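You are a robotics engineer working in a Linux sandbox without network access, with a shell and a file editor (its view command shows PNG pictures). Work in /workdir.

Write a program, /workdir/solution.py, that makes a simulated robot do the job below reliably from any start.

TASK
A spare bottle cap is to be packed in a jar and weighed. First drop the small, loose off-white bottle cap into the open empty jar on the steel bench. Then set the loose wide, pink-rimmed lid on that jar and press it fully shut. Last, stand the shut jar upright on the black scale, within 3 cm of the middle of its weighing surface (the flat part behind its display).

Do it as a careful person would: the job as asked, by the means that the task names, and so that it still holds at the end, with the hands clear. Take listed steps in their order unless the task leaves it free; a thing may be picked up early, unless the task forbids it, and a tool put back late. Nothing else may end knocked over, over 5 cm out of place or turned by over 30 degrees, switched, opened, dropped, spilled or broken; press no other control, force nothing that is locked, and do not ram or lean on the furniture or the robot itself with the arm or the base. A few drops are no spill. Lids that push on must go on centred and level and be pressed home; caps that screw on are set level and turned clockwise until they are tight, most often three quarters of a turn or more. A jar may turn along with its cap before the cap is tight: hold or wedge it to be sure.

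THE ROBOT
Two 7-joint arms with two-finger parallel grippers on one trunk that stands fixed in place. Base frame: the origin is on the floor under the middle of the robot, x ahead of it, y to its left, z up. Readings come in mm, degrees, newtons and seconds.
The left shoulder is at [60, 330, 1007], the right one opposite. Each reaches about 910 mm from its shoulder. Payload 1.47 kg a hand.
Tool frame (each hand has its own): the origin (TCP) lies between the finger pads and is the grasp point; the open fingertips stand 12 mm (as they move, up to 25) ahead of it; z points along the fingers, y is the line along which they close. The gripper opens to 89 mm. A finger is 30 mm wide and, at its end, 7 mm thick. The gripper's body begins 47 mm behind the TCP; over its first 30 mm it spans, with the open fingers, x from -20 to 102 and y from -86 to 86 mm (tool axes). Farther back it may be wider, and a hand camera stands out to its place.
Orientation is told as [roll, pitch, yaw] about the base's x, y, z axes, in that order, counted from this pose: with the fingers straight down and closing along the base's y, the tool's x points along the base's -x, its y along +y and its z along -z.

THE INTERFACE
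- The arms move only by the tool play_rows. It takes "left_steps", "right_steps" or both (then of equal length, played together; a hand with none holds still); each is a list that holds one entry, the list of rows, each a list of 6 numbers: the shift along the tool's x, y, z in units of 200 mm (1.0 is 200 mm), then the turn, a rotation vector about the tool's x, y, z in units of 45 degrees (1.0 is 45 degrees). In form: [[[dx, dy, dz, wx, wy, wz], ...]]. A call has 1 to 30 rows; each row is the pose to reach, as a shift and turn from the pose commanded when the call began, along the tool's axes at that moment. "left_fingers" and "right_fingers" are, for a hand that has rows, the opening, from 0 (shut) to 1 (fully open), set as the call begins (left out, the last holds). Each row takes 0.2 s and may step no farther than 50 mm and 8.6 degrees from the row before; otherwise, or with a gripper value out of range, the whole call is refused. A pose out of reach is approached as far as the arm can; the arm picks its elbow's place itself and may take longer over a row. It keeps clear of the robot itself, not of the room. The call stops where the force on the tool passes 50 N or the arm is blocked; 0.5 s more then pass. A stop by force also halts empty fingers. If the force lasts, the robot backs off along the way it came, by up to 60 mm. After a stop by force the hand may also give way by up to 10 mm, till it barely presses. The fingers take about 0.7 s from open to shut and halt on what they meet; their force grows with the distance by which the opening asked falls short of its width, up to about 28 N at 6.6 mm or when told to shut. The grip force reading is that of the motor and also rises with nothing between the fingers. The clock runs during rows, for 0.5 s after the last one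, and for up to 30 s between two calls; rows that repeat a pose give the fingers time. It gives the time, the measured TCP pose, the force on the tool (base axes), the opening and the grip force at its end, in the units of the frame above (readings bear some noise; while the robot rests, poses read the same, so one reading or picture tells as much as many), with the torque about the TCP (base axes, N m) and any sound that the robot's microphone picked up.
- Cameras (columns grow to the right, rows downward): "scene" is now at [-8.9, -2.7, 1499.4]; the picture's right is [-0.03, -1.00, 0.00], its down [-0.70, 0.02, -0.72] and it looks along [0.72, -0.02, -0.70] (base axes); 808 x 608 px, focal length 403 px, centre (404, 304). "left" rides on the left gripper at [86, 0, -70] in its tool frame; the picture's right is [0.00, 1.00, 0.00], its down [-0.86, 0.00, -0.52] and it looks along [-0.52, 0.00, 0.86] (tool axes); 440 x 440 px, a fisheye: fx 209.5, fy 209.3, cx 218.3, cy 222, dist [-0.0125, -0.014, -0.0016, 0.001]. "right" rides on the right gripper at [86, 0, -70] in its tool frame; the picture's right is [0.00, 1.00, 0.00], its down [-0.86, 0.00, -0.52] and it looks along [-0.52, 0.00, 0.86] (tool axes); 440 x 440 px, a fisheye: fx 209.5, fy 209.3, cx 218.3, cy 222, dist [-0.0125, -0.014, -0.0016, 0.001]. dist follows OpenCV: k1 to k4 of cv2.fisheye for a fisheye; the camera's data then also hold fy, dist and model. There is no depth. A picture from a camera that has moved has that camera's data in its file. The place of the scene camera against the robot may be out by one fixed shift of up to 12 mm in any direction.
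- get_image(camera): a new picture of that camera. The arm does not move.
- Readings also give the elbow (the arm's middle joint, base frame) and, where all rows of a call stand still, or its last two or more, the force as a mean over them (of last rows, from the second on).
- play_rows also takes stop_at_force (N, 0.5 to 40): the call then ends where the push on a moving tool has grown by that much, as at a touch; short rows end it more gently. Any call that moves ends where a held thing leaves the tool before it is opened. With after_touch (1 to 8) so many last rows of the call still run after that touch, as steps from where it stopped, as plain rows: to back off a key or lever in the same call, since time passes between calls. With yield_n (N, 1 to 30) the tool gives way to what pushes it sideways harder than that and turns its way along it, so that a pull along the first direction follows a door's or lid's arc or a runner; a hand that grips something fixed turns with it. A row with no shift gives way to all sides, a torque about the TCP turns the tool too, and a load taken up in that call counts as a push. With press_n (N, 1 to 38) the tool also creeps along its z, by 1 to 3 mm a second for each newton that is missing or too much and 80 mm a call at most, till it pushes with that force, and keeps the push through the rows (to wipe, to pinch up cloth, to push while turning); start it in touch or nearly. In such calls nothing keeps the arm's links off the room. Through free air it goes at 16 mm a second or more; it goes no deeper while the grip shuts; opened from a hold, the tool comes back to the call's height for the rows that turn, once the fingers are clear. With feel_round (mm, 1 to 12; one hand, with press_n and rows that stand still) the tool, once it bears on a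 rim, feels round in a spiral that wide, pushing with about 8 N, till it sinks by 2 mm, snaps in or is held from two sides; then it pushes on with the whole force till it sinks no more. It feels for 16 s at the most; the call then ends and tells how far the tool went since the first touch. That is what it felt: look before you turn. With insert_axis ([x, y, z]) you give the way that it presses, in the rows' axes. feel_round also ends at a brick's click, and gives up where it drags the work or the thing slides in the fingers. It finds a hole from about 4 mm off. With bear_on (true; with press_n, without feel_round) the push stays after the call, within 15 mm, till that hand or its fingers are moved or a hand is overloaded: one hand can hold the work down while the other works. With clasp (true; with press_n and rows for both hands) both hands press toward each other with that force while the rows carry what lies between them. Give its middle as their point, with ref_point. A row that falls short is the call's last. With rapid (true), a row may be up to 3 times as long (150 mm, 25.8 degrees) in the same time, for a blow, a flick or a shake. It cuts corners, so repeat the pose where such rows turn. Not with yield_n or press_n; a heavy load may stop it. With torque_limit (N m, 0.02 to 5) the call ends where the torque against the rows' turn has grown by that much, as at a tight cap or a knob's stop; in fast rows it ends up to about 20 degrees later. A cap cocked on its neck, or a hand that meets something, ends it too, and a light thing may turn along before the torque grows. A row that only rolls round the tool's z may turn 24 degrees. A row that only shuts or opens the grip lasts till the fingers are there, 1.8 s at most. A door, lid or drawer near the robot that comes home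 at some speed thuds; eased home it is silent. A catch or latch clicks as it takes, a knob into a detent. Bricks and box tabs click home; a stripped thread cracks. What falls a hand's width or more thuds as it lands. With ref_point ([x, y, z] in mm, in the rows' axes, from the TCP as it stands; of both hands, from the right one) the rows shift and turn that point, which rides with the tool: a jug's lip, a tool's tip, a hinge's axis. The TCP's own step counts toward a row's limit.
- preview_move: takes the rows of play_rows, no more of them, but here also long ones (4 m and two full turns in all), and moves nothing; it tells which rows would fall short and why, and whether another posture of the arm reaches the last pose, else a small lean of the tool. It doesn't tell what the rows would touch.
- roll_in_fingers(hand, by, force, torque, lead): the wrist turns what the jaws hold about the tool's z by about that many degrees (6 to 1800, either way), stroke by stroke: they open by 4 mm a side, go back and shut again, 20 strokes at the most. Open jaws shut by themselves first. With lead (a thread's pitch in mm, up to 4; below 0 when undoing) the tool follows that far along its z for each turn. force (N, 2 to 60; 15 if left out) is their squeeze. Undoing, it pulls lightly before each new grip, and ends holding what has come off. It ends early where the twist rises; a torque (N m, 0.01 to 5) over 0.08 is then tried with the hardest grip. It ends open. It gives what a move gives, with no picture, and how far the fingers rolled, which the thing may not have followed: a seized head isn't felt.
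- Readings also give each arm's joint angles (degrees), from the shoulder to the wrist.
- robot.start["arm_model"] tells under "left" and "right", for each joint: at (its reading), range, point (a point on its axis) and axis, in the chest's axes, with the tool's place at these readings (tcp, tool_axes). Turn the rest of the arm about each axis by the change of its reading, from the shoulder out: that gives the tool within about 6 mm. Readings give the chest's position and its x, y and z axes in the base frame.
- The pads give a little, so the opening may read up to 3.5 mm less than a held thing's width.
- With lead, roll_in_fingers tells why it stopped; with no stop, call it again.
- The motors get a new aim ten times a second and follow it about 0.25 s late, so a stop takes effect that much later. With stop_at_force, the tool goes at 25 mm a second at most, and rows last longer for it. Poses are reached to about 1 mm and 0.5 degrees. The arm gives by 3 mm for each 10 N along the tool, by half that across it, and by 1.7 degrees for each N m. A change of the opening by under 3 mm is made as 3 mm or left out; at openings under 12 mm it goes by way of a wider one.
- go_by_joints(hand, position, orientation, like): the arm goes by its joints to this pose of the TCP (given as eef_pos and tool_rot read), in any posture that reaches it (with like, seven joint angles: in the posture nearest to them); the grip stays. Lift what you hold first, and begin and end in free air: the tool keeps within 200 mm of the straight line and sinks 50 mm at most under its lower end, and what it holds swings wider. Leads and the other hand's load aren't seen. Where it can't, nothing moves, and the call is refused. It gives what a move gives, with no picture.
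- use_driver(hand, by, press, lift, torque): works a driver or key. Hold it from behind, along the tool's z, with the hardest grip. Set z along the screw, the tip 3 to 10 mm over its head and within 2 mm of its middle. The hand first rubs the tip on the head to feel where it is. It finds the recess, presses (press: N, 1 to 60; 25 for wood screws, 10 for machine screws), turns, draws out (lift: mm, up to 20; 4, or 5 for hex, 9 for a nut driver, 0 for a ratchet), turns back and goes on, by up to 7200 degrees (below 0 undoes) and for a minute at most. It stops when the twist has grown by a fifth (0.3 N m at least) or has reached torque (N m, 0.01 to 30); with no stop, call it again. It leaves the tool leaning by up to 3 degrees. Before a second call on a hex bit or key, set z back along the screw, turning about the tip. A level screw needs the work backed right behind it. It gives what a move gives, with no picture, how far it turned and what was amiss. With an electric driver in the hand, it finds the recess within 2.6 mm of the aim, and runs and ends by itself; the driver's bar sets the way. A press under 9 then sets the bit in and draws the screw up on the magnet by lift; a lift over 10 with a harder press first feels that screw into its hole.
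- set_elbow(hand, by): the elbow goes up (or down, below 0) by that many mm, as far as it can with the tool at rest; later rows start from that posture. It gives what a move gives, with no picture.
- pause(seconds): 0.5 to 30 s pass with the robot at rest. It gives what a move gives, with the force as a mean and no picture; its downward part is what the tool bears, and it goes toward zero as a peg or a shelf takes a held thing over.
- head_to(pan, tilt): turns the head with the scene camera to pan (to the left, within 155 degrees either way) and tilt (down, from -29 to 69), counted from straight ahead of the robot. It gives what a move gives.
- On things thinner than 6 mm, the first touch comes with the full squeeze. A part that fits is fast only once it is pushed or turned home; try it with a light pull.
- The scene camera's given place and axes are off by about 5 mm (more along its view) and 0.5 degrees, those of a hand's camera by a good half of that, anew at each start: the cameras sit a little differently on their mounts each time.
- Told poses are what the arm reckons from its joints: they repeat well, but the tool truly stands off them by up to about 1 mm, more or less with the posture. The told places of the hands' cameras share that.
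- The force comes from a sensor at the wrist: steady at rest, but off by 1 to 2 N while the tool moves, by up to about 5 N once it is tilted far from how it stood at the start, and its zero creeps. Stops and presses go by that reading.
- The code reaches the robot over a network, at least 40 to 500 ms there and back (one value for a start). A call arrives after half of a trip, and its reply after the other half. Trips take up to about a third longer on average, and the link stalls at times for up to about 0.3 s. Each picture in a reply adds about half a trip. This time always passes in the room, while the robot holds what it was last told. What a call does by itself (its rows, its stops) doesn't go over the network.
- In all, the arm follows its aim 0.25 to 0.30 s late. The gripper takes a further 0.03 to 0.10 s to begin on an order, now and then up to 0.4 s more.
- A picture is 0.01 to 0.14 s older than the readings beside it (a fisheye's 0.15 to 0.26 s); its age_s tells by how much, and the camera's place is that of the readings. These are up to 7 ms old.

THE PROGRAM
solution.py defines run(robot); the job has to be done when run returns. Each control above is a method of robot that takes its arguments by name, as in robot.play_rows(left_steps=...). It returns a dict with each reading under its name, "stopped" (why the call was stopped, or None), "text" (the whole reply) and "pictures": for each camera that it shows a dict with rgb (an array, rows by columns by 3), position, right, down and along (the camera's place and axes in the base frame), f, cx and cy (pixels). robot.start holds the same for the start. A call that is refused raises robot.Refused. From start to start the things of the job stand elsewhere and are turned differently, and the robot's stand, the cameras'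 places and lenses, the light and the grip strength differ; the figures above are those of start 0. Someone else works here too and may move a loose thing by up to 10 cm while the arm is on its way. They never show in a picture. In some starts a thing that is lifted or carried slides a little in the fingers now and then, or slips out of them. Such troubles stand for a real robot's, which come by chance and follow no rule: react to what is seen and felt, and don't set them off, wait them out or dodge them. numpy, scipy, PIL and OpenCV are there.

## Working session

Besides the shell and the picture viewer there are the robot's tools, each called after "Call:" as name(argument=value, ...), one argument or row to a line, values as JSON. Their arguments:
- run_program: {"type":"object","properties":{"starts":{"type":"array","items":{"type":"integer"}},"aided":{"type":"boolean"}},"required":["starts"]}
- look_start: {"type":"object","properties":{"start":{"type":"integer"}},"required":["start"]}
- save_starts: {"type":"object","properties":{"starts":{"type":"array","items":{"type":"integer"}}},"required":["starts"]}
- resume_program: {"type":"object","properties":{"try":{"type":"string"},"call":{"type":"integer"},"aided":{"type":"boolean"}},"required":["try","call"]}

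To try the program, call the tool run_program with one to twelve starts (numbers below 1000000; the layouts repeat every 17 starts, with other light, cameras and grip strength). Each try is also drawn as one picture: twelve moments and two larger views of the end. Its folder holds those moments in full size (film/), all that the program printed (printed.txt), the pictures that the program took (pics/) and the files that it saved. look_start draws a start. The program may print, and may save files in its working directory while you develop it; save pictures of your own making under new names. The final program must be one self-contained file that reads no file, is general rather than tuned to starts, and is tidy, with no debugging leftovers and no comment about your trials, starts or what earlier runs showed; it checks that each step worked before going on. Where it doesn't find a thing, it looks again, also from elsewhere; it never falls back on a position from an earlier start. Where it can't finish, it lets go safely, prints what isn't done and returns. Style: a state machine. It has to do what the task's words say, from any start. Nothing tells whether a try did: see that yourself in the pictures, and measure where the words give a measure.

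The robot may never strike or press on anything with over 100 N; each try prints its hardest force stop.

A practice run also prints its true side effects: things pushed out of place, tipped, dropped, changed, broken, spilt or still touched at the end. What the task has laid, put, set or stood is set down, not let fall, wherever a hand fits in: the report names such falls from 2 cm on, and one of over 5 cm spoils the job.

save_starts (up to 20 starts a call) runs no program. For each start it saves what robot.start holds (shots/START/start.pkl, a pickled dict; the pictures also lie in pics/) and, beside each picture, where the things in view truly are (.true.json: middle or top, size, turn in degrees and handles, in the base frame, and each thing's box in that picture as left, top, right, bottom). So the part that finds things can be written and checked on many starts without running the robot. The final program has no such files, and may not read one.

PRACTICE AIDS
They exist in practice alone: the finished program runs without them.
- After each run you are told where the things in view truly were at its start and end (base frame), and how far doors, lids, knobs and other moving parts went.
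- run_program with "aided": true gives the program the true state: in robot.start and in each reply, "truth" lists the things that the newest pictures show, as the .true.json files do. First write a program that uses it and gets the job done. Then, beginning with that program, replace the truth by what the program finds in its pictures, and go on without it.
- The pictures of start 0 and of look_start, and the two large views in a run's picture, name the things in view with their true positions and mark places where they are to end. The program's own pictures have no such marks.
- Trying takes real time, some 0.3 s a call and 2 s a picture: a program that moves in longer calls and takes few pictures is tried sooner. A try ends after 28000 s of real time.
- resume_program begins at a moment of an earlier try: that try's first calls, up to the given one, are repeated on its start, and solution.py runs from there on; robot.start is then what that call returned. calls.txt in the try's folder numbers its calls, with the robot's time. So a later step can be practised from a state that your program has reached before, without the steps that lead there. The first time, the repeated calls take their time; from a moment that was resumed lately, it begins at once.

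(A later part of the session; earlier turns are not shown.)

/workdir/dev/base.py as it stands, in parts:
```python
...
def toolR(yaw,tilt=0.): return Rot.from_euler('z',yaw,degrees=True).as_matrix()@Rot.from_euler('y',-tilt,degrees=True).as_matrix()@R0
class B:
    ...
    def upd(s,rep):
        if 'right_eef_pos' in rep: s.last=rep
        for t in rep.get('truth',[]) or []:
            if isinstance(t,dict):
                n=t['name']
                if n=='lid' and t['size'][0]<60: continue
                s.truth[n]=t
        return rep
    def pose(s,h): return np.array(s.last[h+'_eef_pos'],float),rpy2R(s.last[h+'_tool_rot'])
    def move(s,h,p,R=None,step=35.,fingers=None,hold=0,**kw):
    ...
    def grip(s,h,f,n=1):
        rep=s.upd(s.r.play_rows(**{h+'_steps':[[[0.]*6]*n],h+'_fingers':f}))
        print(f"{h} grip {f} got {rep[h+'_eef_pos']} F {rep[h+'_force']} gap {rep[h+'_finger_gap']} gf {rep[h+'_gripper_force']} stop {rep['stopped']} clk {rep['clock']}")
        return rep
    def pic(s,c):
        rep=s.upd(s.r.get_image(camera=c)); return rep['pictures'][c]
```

View /workdir/pics/a.png

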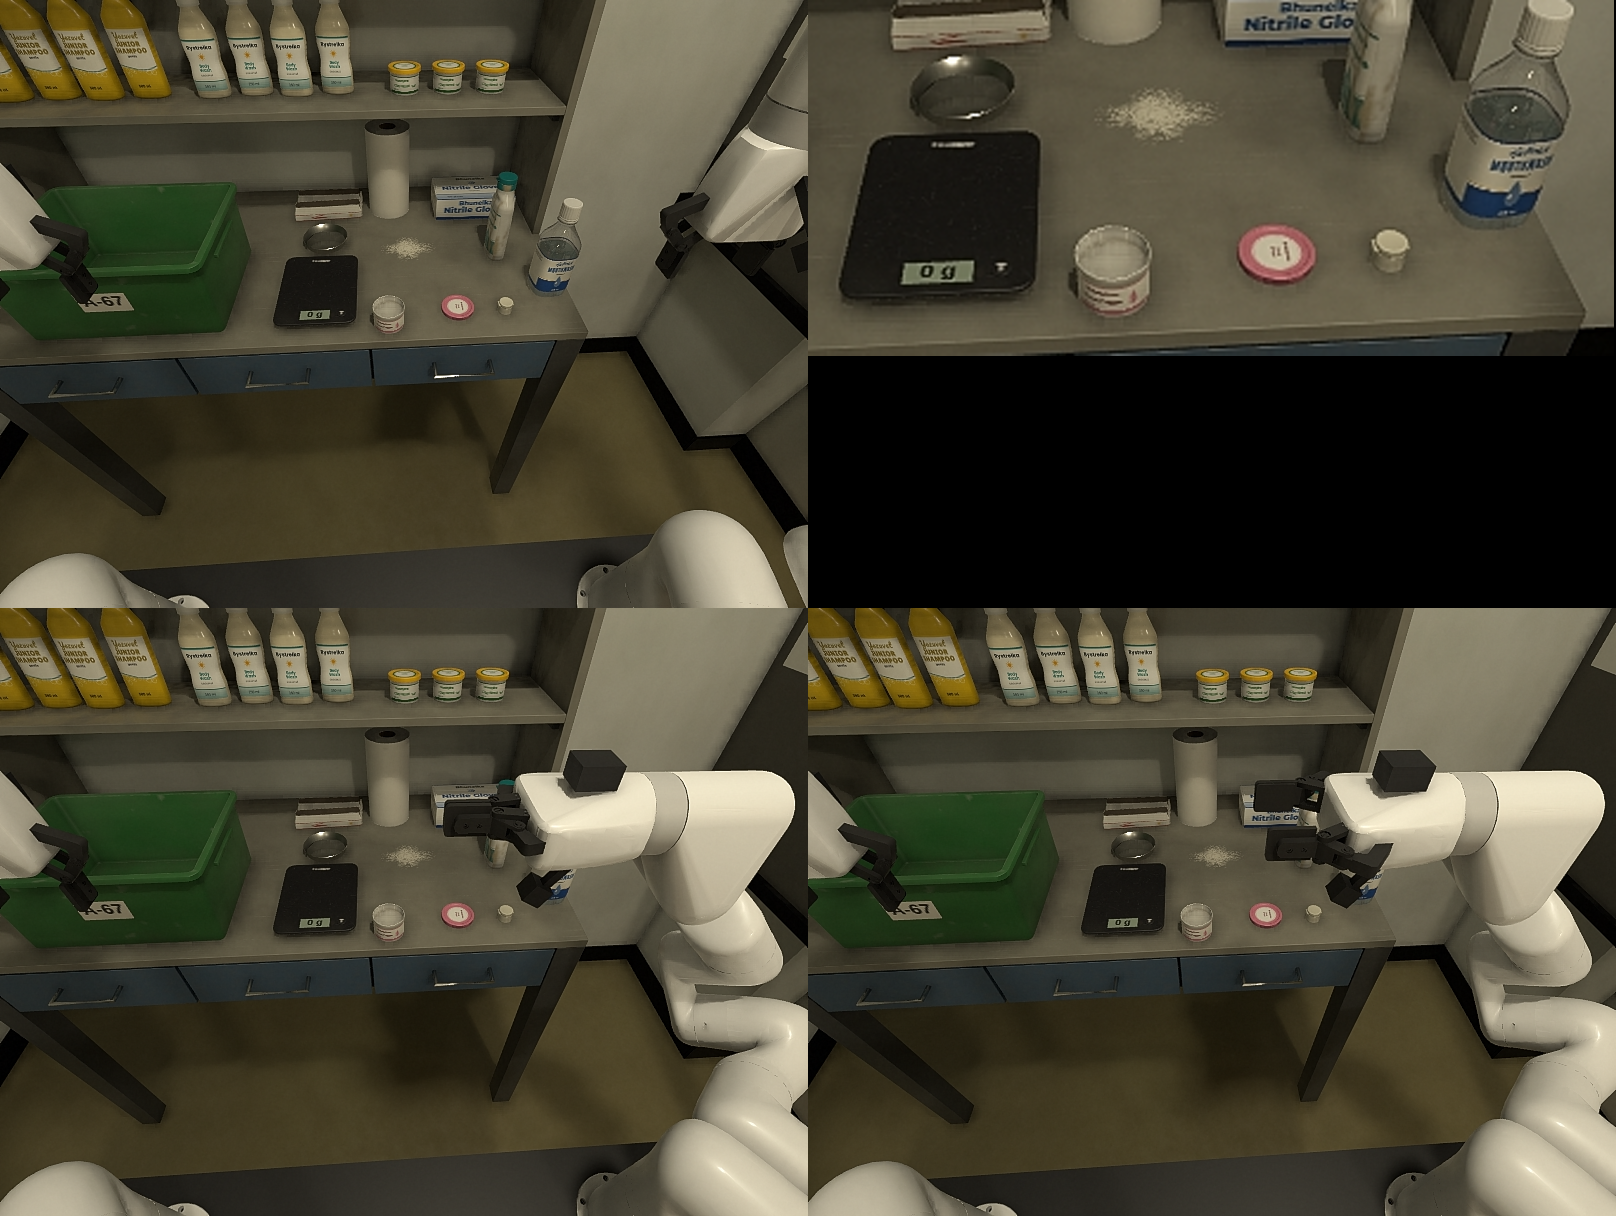

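```bash
cd /workdir; cat dev/base.py > solution.py; cat >> solution.py <<'EOF'
def tip(g): return 12+np.sqrt(55**2-(35.465-(88.8-g)/2)**2)-42.039
def run(robot):
    b=B(robot)
    def T(n): return b.truth[n]
    def show():
        for n in ['aloe gel cap','lid','used cream jar','aloe gel flip lid']: print('    ',n,{k:v for k,v in T(n).items() if k in('centre','tilt','yaw','foot_top_z','now')})
    def extra():
        print('   |',[l for l in b.last['text'].split('\n') if not l.startswith(('left','right_','chest','head','clock','right j'))])
    cap=np.array(T('aloe gel cap')['centre']); lid=np.array(T('lid')['centre']); jar=np.array(T('used cream jar')['centre'])
    b.move('left',[330,380,1200],toolR(0))
    b.move('right',[560,-80,1000],toolR(0),fingers=72/88.8)
    b.move('right',[660,-100,910],toolR(0))
    b.move('right',[660,-100,890],toolR(0),step=2,stop_at_force=3); extra()
    b.move('right',[660,-100,920],toolR(0)); b.grip('right',30/88.8)
    b.move('right',[660,-100,895],toolR(0),step=2,stop_at_force=3); extra()
    b.move('right',[660,-100,980],toolR(0),fingers=0.65)
    b.move('right',[cap[0],cap[1],960],toolR(0),hold=2)
    b.move('right',[cap[0],cap[1],916],toolR(0),hold=2); b.pic('right')
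    b.grip('right',0); extra(); b.pic('right')
    b.move('right',[cap[0],cap[1],985],toolR(0),step=20); b.pic('right'); show()
    b.move('right',[jar[0],jar[1],985],toolR(0),step=20,hold=2); b.pic('right'); show()
    b.move('right',[jar[0],jar[1],915],toolR(0),step=4,stop_at_force=3); extra(); b.pic('right'); show()
    g=b.last['right_finger_gap']
    b.grip('right',(g+5)/88.8); extra(); b.pic('right'); show()
    b.move('right',[jar[0],jar[1],985],toolR(0),step=10); b.pic('right'); show()
    b.move('right',[lid[0],lid[1],985],toolR(0),fingers=1)
    b.move('right',[lid[0],lid[1],920],toolR(0),hold=2)
    b.move('right',[lid[0],lid[1],899.5],toolR(0),step=5,hold=2); b.pic('right')
    b.grip('right',0); extra(); b.pic('right'); show()
    b.move('right',[lid[0],lid[1],965],toolR(0),step=20); b.pic('right'); show()
    b.move('right',[jar[0],jar[1],965],toolR(0),step=20,hold=2); b.pic('right'); show()
    b.move('right',[jar[0],jar[1],952],toolR(0),step=5,hold=2); b.pic('right'); show()
    b.move('right',[jar[0],jar[1],935],toolR(0),step=1,stop_at_force=3); extra(); b.pic('right'); show()
    for f in (5,10,15,20,25,30):
        b.upd(robot.play_rows(right_steps=[[[0.]*6]*6],press_n=f)); print(f,b.last['right_eef_pos'],b.last['right_force'],b.last['right_ft_torque'],b.last['right_finger_gap']); extra(); b.pic('right'); show()
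    b.move('right',[jar[0],jar[1],975],toolR(0),step=5,hold=3); extra(); b.pic('right'); show()
    b.pic('scene')
EOF
```

```text
(no output)
```

Call:
run_program(
  starts=[0],
  aided=true,
)

```text
start 0: the program ran to its end; ended at 66 s after 52 calls; force stops 0; side effects: used cream jar/cap is still touched; used cream jar was dropped, not set down; picture: runs/004_start0/film.png
truly, at the start (base frame, mm): aloe gel cap middle [570.0, -252.0, 889.0], turned 180.0 degrees; used cream jar middle [547.0, -4.0, 905.0], turned -95.0 degrees; kitchen scale pan top [666.0, 148.0, 898.0], turned -90.0 degrees; lid middle [638.0, -362.0, 1081.0], turned -85.0 degrees; aloe gel flip lid middle [570.0, -252.0, 902.0], turned to -0.0 degrees (shut 0.0, open 150.0); mouthwash bottle middle [638.0, -362.0, 986.0], turned -85.0 degrees; lid middle [580.0, -152.0, 885.0], turned 180.0 degrees; kitchen scale tare button middle [562.0, 93.0, 899.0], slid to -0.0 (shut 0.0, open 2.0); shampoo bottle flip lid middle [770.0, -272.0, 1080.0], turned to -0.0 degrees (shut 0.0, open 150.0); kitchen scale middle [648.0, 148.0, 889.0], turned -90.0 degrees; shampoo bottle middle [770.0, -272.0, 977.0], turned 180.0 degrees
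truly, at the end (base frame, mm): aloe gel cap middle [523.0, 16.0, 893.0], turned 0.0 degrees; used cream jar middle [520.0, 7.0, 905.0], turned -143.0 degrees; kitchen scale pan top [666.0, 148.0, 898.0], turned -90.0 degrees; lid middle [544.0, -9.0, 939.0], turned 179.0 degrees; aloe gel flip lid middle [523.0, 15.0, 906.0], turned to -0.0 degrees (shut 0.0, open 150.0); kitchen scale tare button middle [562.0, 93.0, 899.0], slid to -0.0 (shut 0.0, open 2.0); kitchen scale middle [648.0, 148.0, 889.0], turned -90.0 degrees; right bench drawer middle [666.0, -157.0, 770.0], slid to 0.0 (shut 0.0, open 360.0); middle bench drawer middle [666.0, 230.0, 770.0], slid to 0.0 (shut 0.0, open 360.0); weighing dish middle [838.0, 148.0, 889.0], turned 180.0 degrees; shampoo bottle middle [770.0, -272.0, 977.0], turned 180.0 degrees; mouthwash bottle middle [638.0, -362.0, 986.0], turned -85.0 degrees; lid middle [638.0, -362.0, 1081.0], turned -85.0 degrees; kitchen roll middle [990.0, -20.0, 995.0], turned 180.0 degrees; toothpaste box middle [960.0, 148.0, 899.0], turned -87.0 degrees; stacking box middle [678.0, 518.0, 970.0], turned -90.0 degrees
truly, parts that move: aloe gel flip lid turns from 0 (shut) to 150 (open) degrees: -0 at the start, -0 to -0 on the way, -0 at the end; kitchen scale tare button slides from 0 (shut) to 2 (open) mm: -0 at the start, -0 to -0 on the way, -0 at the end; shampoo bottle flip lid turns from 0 (shut) to 150 (open) degrees: -0 at the start, -0 to -0 on the way, -0 at the end; right bench drawer slides from 0 (shut) to 360 (open) mm: 0 at the start, 0 to 0 on the way, 0 at the end; middle bench drawer slides from 0 (shut) to 360 (open) mm: 0 at the start, 0 to 0 on the way, 0 at the end
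p_z': [880.0, 929.0]}
     aloe gel flip lid {'centre': [528.0, 20.0, 906.0], 'now': -0.0}
15 [548.8, -2.5, 947.9] [0.1, -0.2, 14.3] [0.28, 0.12, 0.01] 72.0
   | []
     aloe gel cap {'centre': [528.0, 21.0, 893.0], 'yaw': 0.0, 'tilt': 1, 'foot_top_z': [884.0, 903.0]}
     lid {'centre': [549.0, -2.0, 933.0], 'yaw': -180.0, 'tilt': 3, 'foot_top_z': [926.0, 940.0]}
     used cream jar {'centre': [525.0, 12.0, 905.0], 'yaw': -142.0, 'tilt': 1, 'foot_top_z': [880.0, 930.0]}
     aloe gel flip lid {'centre': [528.0, 20.0, 906.0], 'now': -0.0}
20 [549.5, -2.2, 946.1] [-0.2, -1.3, 19.3] [0.5, 0.16, 0.03] 72.0
   | []
     aloe gel cap {'centre': [528.0, 21.0, 893.0], 'yaw': 0.0, 'tilt': 2, 'foot_top_z': [884.0, 903.0]}
     lid {'centre': [550.0, -2.0, 932.0], 'yaw': -179.0, 'tilt': 7, 'foot_top_z': [922.0, 942.0]}
     used cream jar {'centre': [525.0, 12.0, 905.0], 'yaw': -142.0, 'tilt': 2, 'foot_top_z': [880.0, 930.0]}
     aloe gel flip lid {'centre': [529.0, 21.0, 906.0], 'now': -0.0}
25 [550.7, -0.6, 945.2] [0.8, -1.6, 24.9] [0.71, 0.24, 0.0] 72.0
   | []
     aloe gel cap {'centre': [529.0, 22.0, 894.0], 'yaw': 0.0, 'tilt': 4, 'foot_top_z': [883.0, 904.0]}
     lid {'centre': [551.0, 0.0, 931.0], 'yaw': -179.0, 'tilt': 12, 'foot_top_z': [917.0, 945.0]}
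     used cream jar {'centre': [526.0, 13.0, 906.0], 'yaw': -142.0, 'tilt': 4, 'foot_top_z': [879.0, 933.0]}
     aloe gel flip lid {'centre': [529.0, 22.0, 907.0], 'now': -0.0}
30 [551.3, 0.8, 944.6] [1.7, -0.8, 30.1] [0.89, 0.21, -0.04] 72.0
   | []
     aloe gel cap {'centre': [529.0, 23.0, 894.0], 'yaw': 0.0, 'tilt': 5, 'foot_top_z': [883.0, 905.0]}
     lid {'centre': [551.0, 2.0, 931.0], 'yaw': -179.0, 'tilt': 16, 'foot_top_z': [914.0, 948.0]}
     used cream jar {'centre': [526.0, 14.0, 906.0], 'yaw': -142.0, 'tilt': 5, 'foot_top_z': [879.0, 934.0]}
     aloe gel flip lid {'centre': [529.0, 23.0, 907.0], 'now': -0.0}
right -> [547.  -4. 975.] got [544.2, -8.1, 953.2] [-2.5, 0.9, 0.0] F [0.0, 0.3, 0.0] T [-0.04, 0.0, 0.0] gap 72.0 gf 28.2 j [167.5, -43.0, -111.8, 84.7, -40.7, 82.0, -122.2] stop None clk 65.9 pics [] 2.2s
   | []
     aloe gel cap {'centre': [523.0, 16.0, 893.0], 'yaw': 0.0, 'tilt': 0, 'foot_top_z': [884.0, 902.0]}
     lid {'centre': [544.0, -9.0, 939.0], 'yaw': 179.0, 'tilt': 18, 'foot_top_z': [923.0, 956.0]}
     used cream jar {'centre': [520.0, 7.0, 905.0], 'yaw': -143.0, 'tilt': 0, 'foot_top_z': [880.0, 929.0]}
     aloe gel flip lid {'centre': [523.0, 15.0, 906.0], 'now': -0.0}
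```

```bash
cd /workdir; d=$(ls -d runs/* | tail -1); sed -e 's/ j \[[^]]*\]//; s/ pics \[\].*//' $d/printed.txt | grep -v "flip lid" | cut -c1-220
```

```text
left -> [ 330  380 1200] got [329.6, 380.0, 1200.2] [-0.1, 0.0, -0.1] F [0.3, -0.2, -0.1] T [0.03, 0.04, 0.0] gap 88.8 gf 0.2 stop None clk 2.1
right -> [ 560  -80 1000] got [559.8, -79.5, 999.7] [-0.2, 0.0, 0.0] F [0.4, 0.1, -0.1] T [-0.03, 0.07, 0.01] gap 72.0 gf 0.0 stop None clk 4.5
right -> [ 660 -100  910] got [660.0, -98.7, 911.5] [0.3, -0.1, 0.0] F [0.4, 0.0, -0.1] T [0.01, 0.06, 0.0] gap 72.0 gf 0.1 stop None clk 6.9
right -> [ 660 -100  890] got [659.3, -100.1, 899.1] [0.3, 0.0, 0.0] F [0.2, 0.1, 0.8] T [-0.06, 0.05, -0.01] gap 72.0 gf 0.1 stop stopped in row 8 (right hand): the force on the tool changed by as much as was asked; the
   | ["stopped in row 8 (right hand): the force on the tool changed by as much as was asked; the commanded pose now lies on the row's line, as far along as the tool got"]
right -> [ 660 -100  920] got [661.5, -100.5, 919.0] [-0.2, 0.0, 0.0] F [0.2, 0.1, 0.1] T [-0.01, 0.03, 0.0] gap 72.0 gf 0.0 stop None clk 10.9
right grip 0.33783783783783783 got [661.4, -100.4, 919.1] F [0.2, 0.1, 0.0] gap 29.6 gf 0.1 stop None clk 12.3
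right -> [ 660 -100  895] got [660.5, -100.1, 905.7] [-0.2, 0.0, 0.0] F [-0.1, -0.3, 0.6] T [0.0, 0.0, 0.0] gap 29.6 gf 0.1 stop stopped in row 10 (right hand): the force on the tool changed by as much as was asked; the 
   | ["stopped in row 10 (right hand): the force on the tool changed by as much as was asked; the commanded pose now lies on the row's line, as far along as the tool got"]
right -> [ 660 -100  980] got [659.8, -100.7, 980.1] [0.1, 0.3, 0.0] F [0.1, 0.1, 0.0] T [0.0, 0.01, 0.0] gap 57.6 gf 0.1 stop None clk 16.4
right -> [ 570. -252.  960.] got [570.4, -252.2, 959.7] [-0.2, -0.1, 0.0] F [0.1, 0.3, 0.0] T [-0.04, 0.02, 0.0] gap 57.6 gf 0.1 stop None clk 18.7
right -> [ 570. -252.  916.] got [569.3, -251.3, 915.8] [0.3, -0.2, 0.0] F [0.3, 0.5, 0.1] T [-0.07, 0.04, 0.0] gap 57.6 gf 0.1 stop None clk 20.2
right grip 0 got [569.3, -251.3, 915.8] F [0.4, 0.6, 0.1] gap 30.8 gf 27.8 stop None clk 22.3
   | []
right -> [ 570. -252.  985.] got [570.5, -252.5, 985.6] [0.2, 0.1, 0.0] F [0.1, 0.2, 0.0] T [-0.04, 0.0, -0.01] gap 30.8 gf 27.8 stop None clk 24.1
     aloe gel cap {'centre': [571.0, -253.0, 959.0], 'yaw': 180.0, 'tilt': 0, 'foot_top_z': [950.0, 968.0]}
     lid {'centre': [580.0, -152.0, 885.0], 'yaw': 180.0, 'tilt': 0, 'foot_top_z': [880.0, 889.0]}
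     used cream jar {'centre': [547.0, -4.0, 905.0], 'yaw': -95.0, 'tilt': 0, 'foot_top_z': [880.0, 929.0]}
right -> [547.  -4. 985.] got [547.8, -4.0, 982.9] [-0.2, 0.0, -0.1] F [0.2, 0.3, 0.0] T [-0.04, 0.02, 0.0] gap 30.8 gf 27.8 stop None clk 28.0
     aloe gel cap {'centre': [548.0, -5.0, 956.0], 'yaw': 180.0, 'tilt': 1, 'foot_top_z': [947.0, 965.0]}
     lid {'centre': [580.0, -152.0, 885.0], 'yaw': 180.0, 'tilt': 0, 'foot_top_z': [880.0, 889.0]}
     used cream jar {'centre': [547.0, -4.0, 905.0], 'yaw': -95.0, 'tilt': 0, 'foot_top_z': [880.0, 929.0]}
right -> [547.  -4. 915.] got [546.5, -3.3, 946.3] [-0.1, 0.0, -0.1] F [0.5, 0.1, 0.9] T [0.0, 0.03, -0.01] gap 30.8 gf 27.3 stop stopped in row 11 (right hand): the force on the tool changed by as much as was asked; the
   | ["stopped in row 11 (right hand): the force on the tool changed by as much as was asked; the commanded pose now lies on the row's line, as far along as the tool got"]
     aloe gel cap {'centre': [547.0, -4.0, 919.0], 'yaw': 180.0, 'tilt': 0, 'foot_top_z': [910.0, 929.0]}
     lid {'centre': [580.0, -152.0, 885.0], 'yaw': 180.0, 'tilt': 0, 'foot_top_z': [880.0, 889.0]}
     used cream jar {'centre': [547.0, -4.0, 905.0], 'yaw': -95.0, 'tilt': 0, 'foot_top_z': [880.0, 929.0]}
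right grip 0.40315315315315314 got [546.5, -3.4, 946.1] F [0.2, 0.2, 0.0] gap 35.2 gf 0.0 stop None clk 32.5
   | []
     aloe gel cap {'centre': [547.0, -1.0, 893.0], 'yaw': 180.0, 'tilt': 0, 'foot_top_z': [884.0, 902.0]}
     lid {'centre': [580.0, -152.0, 885.0], 'yaw': 180.0, 'tilt': 0, 'foot_top_z': [880.0, 889.0]}
     used cream jar {'centre': [547.0, -3.0, 905.0], 'yaw': -96.0, 'tilt': 0, 'foot_top_z': [880.0, 929.0]}
right -> [547.  -4. 985.] got [547.2, -4.1, 984.7] [-0.1, 0.0, -0.1] F [0.4, 0.1, -0.2] T [-0.01, 0.05, 0.0] gap 35.2 gf 0.1 stop None clk 34.2
     aloe gel cap {'centre': [548.0, -2.0, 932.0], 'yaw': 180.0, 'tilt': 0, 'foot_top_z': [923.0, 941.0]}
     lid {'centre': [580.0, -152.0, 885.0], 'yaw': 180.0, 'tilt': 0, 'foot_top_z': [880.0, 889.0]}
     used cream jar {'centre': [547.0, -4.0, 943.0], 'yaw': -96.0, 'tilt': 0, 'foot_top_z': [919.0, 968.0]}
right -> [ 580. -152.  985.] got [580.6, -152.0, 985.3] [0.5, -0.1, 0.1] F [0.3, 0.3, 0.5] T [-0.04, 0.03, 0.0] gap 88.8 gf 0.1 stop None clk 36.1
right -> [ 580. -152.  920.] got [579.6, -152.7, 919.3] [-0.4, 0.1, 0.1] F [0.2, 0.3, 0.1] T [-0.05, 0.03, -0.01] gap 88.8 gf 0.1 stop None clk 37.6
right -> [ 580.  -152.   899.5] got [580.2, -151.9, 899.6] [0.2, 0.0, 0.0] F [0.6, 0.3, 0.3] T [-0.05, 0.09, 0.0] gap 88.8 gf 0.1 stop None clk 39.5
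right grip 0 got [580.3, -152.0, 899.7] F [0.7, 0.3, 0.4] gap 72.0 gf 28.3 stop None clk 41.4
   | []
     aloe gel cap {'centre': [527.0, 20.0, 893.0], 'yaw': 0.0, 'tilt': 0, 'foot_top_z': [884.0, 902.0]}
     lid {'centre': [580.0, -152.0, 885.0], 'yaw': 180.0, 'tilt': 0, 'foot_top_z': [880.0, 890.0]}
     used cream jar {'centre': [524.0, 11.0, 905.0], 'yaw': -142.0, 'tilt': 0, 'foot_top_z': [880.0, 929.0]}
right -> [ 580. -152.  965.] got [580.1, -151.7, 965.1] [0.2, 0.0, -0.1] F [0.5, 0.5, -0.3] T [-0.08, 0.07, -0.01] gap 72.0 gf 28.0 stop None clk 43.2
     aloe gel cap {'centre': [527.0, 20.0, 893.0], 'yaw': 0.0, 'tilt': 0, 'foot_top_z': [884.0, 902.0]}
     lid {'centre': [579.0, -152.0, 951.0], 'yaw': 180.0, 'tilt': 0, 'foot_top_z': [946.0, 956.0]}
     used cream jar {'centre': [524.0, 11.0, 905.0], 'yaw': -142.0, 'tilt': 0, 'foot_top_z': [880.0, 929.0]}
right -> [547.  -4. 965.] got [546.4, -3.7, 964.0] [-0.2, 0.0, -0.1] F [0.6, 0.0, -0.1] T [-0.01, 0.09, 0.0] gap 72.0 gf 28.3 stop None clk 46.1
     aloe gel cap {'centre': [527.0, 20.0, 893.0], 'yaw': 0.0, 'tilt': 0, 'foot_top_z': [884.0, 902.0]}
     lid {'centre': [546.0, -4.0, 949.0], 'yaw': 180.0, 'tilt': 1, 'foot_top_z': [944.0, 954.0]}
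     used cream jar {'centre': [524.0, 11.0, 905.0], 'yaw': -142.0, 'tilt': 0, 'foot_top_z': [880.0, 929.0]}
right -> [547.  -4. 952.] got [547.4, -4.0, 952.5] [-0.2, 0.0, -0.1] F [0.3, 0.2, -0.1] T [-0.03, 0.04, 0.0] gap 72.0 gf 28.0 stop None clk 48.0
     aloe gel cap {'centre': [527.0, 20.0, 893.0], 'yaw': 0.0, 'tilt': 0, 'foot_top_z': [884.0, 902.0]}
     lid {'centre': [547.0, -4.0, 938.0], 'yaw': 180.0, 'tilt': 1, 'foot_top_z': [932.0, 943.0]}
     used cream jar {'centre': [524.0, 11.0, 905.0], 'yaw': -142.0, 'tilt': 0, 'foot_top_z': [880.0, 929.0]}
right -> [547.  -4. 935.] got [547.6, -4.3, 949.3] [-0.2, 0.0, 0.4] F [0.0, 0.1, 0.6] T [-0.01, 0.01, 0.0] gap 72.0 gf 27.8 stop stopped in row 7 (right hand): the force on the tool changed by as much as was asked; the c
   | ["stopped in row 7 (right hand): the force on the tool changed by as much as was asked; the commanded pose now lies on the row's line, as far along as the tool got"]
     aloe gel cap {'centre': [527.0, 20.0, 893.0], 'yaw': 0.0, 'tilt': 0, 'foot_top_z': [884.0, 902.0]}
     lid {'centre': [547.0, -4.0, 934.0], 'yaw': -180.0, 'tilt': 1, 'foot_top_z': [929.0, 939.0]}
     used cream jar {'centre': [524.0, 11.0, 905.0], 'yaw': -142.0, 'tilt': 0, 'foot_top_z': [880.0, 929.0]}
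5 [547.9, -4.3, 948.9] [-0.4, 0.5, 4.7] [0.05, 0.03, 0.0] 72.0
   | []
     aloe gel cap {'centre': [528.0, 20.0, 893.0], 'yaw': 0.0, 'tilt': 0, 'foot_top_z': [884.0, 902.0]}
     lid {'centre': [547.0, -4.0, 934.0], 'yaw': -180.0, 'tilt': 0, 'foot_top_z': [929.0, 939.0]}
     used cream jar {'centre': [525.0, 11.0, 905.0], 'yaw': -142.0, 'tilt': 0, 'foot_top_z': [880.0, 929.0]}
10 [548.4, -3.4, 948.3] [0.1, -0.5, 9.2] [0.12, 0.09, 0.01] 72.0
   | []
     aloe gel cap {'centre': [528.0, 20.0, 893.0], 'yaw': 0.0, 'tilt': 0, 'foot_top_z': [884.0, 902.0]}
     lid {'centre': [548.0, -3.0, 933.0], 'yaw': -180.0, 'tilt': 1, 'foot_top_z': [928.0, 939.0]}
     used cream jar {'centre': [525.0, 11.0, 904.0], 'yaw': -142.0, 'tilt': 0, 'foot_top_z': [880.0, 929.0]}
15 [548.8, -2.5, 947.9] [0.1, -0.2, 14.3] [0.28, 0.12, 0.01] 72.0
   | []
     aloe gel cap {'centre': [528.0, 21.0, 893.0], 'yaw': 0.0, 'tilt': 1, 'foot_top_z': [884.0, 903.0]}
     lid {'centre': [549.0, -2.0, 933.0], 'yaw': -180.0, 'tilt': 3, 'foot_top_z': [926.0, 940.0]}
     used cream jar {'centre': [525.0, 12.0, 905.0], 'yaw': -142.0, 'tilt': 1, 'foot_top_z': [880.0, 930.0]}
20 [549.5, -2.2, 946.1] [-0.2, -1.3, 19.3] [0.5, 0.16, 0.03] 72.0
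   | []
     aloe gel cap {'centre': [528.0, 21.0, 893.0], 'yaw': 0.0, 'tilt': 2, 'foot_top_z': [884.0, 903.0]}
     lid {'centre': [550.0, -2.0, 932.0], 'yaw': -179.0, 'tilt': 7, 'foot_top_z': [922.0, 942.0]}
     used cream jar {'centre': [525.0, 12.0, 905.0], 'yaw': -142.0, 'tilt': 2, 'foot_top_z': [880.0, 930.0]}
25 [550.7, -0.6, 945.2] [0.8, -1.6, 24.9] [0.71, 0.24, 0.0] 72.0
   | []
     aloe gel cap {'centre': [529.0, 22.0, 894.0], 'yaw': 0.0, 'tilt': 4, 'foot_top_z': [883.0, 904.0]}
     lid {'centre': [551.0, 0.0, 931.0], 'yaw': -179.0, 'tilt': 12, 'foot_top_z': [917.0, 945.0]}
     used cream jar {'centre': [526.0, 13.0, 906.0], 'yaw': -142.0, 'tilt': 4, 'foot_top_z': [879.0, 933.0]}
30 [551.3, 0.8, 944.6] [1.7, -0.8, 30.1] [0.89, 0.21, -0.04] 72.0
   | []
     aloe gel cap {'centre': [529.0, 23.0, 894.0], 'yaw': 0.0, 'tilt': 5, 'foot_top_z': [883.0, 905.0]}
     lid {'centre': [551.0, 2.0, 931.0], 'yaw': -179.0, 'tilt': 16, 'foot_top_z': [914.0, 948.0]}
     used cream jar {'centre': [526.0, 14.0, 906.0], 'yaw': -142.0, 'tilt': 5, 'foot_top_z': [879.0, 934.0]}
right -> [547.  -4. 975.] got [544.2, -8.1, 953.2] [-2.5, 0.9, 0.0] F [0.0, 0.3, 0.0] T [-0.04, 0.0, 0.0] gap 72.0 gf 28.2 stop None clk 65.9
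   | []
     aloe gel cap {'centre': [523.0, 16.0, 893.0], 'yaw': 0.0, 'tilt': 0, 'foot_top_z': [884.0, 902.0]}
     lid {'centre': [544.0, -9.0, 939.0], 'yaw': 179.0, 'tilt': 18, 'foot_top_z': [923.0, 956.0]}
     used cream jar {'centre': [520.0, 7.0, 905.0], 'yaw': -143.0, 'tilt': 0, 'foot_top_z': [880.0, 929.0]}
```

```bash
cd /workdir; cat dev/base.py > solution.py; cat >> solution.py <<'EOF'
OFF={363.0:(0,0),381.6:(2,0),375.1:(0,3),382.4:(4,0),385.5:(0,5.5)}
def run(robot):
    b=B(robot)
    off=np.array(OFF[robot.start['left_eef_pos'][0]]); print('OFF',off)
    def T(n): return b.truth[n]
    def show():
        print('    ',[(n[:4],T(n)['centre'],T(n)['tilt']) for n in ['lid','used cream jar']])
    def extra():
        e=[l for l in b.last['text'].split('\n') if not l.startswith(('left','right_','chest','head','clock','right j'))]
        if e: print('   |',e, [k for k in b.last if not k.startswith(('left','right'))])
    b.move('left',[330,380,1200],toolR(0))
    b.pic('scene')
    lid=np.array(T('lid')['centre']); jar=np.array(T('used cream jar')['centre'])
    b.move('right',[lid[0],lid[1],985],toolR(0),fingers=1); b.pic('right'); lid=np.array(T('lid')['centre'])
    b.move('right',[lid[0],lid[1],920],toolR(0),hold=2)
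    b.move('right',[lid[0],lid[1],900.5],toolR(0),step=5,hold=2)
    b.grip('right',0); extra(); 
    b.move('right',[lid[0],lid[1],965],toolR(0),step=20); b.pic('right'); show()
    jar=np.array(T('used cream jar')['centre'])
    d=np.array(T('lid')['centre'])[:2]-b.pose('right')[0][:2]
    t=jar[:2]+off-d
    b.move('right',[*t,965],toolR(0),step=20,hold=2)
    b.move('right',[*t,953],toolR(0),step=5,hold=2)
    b.move('right',[*t,953],toolR(0),step=5,hold=2); b.pic('right'); show()
    b.move('right',[*t,935],toolR(0),step=1,stop_at_force=3); b.pic('right'); show()
    for f in (5,10,15,20,25,30,36):
        b.upd(robot.play_rows(right_steps=[[[0.]*6]*6],press_n=f)); print(f,b.last['right_eef_pos'],b.last['right_tool_rot'],b.last['right_force'],b.last['right_ft_torque'],b.last['right_finger_gap']); extra(); b.pic('right'); show()
    p=b.pose('right')[0]
    b.move('right',p+[0,0,15],step=3,hold=3); extra()
    p=b.pose('right')[0]
    b.move('right',p+[0,0,8],step=3,hold=3); extra(); b.pic('right'); show()
    b.move('right',p+[0,0,-20],step=2,stop_at_force=3);
    b.grip('right',1)
    b.move('right',p+[0,0,40],step=10,hold=3); extra(); b.pic('right'); show()
EOF
```

```text
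(no output)
```

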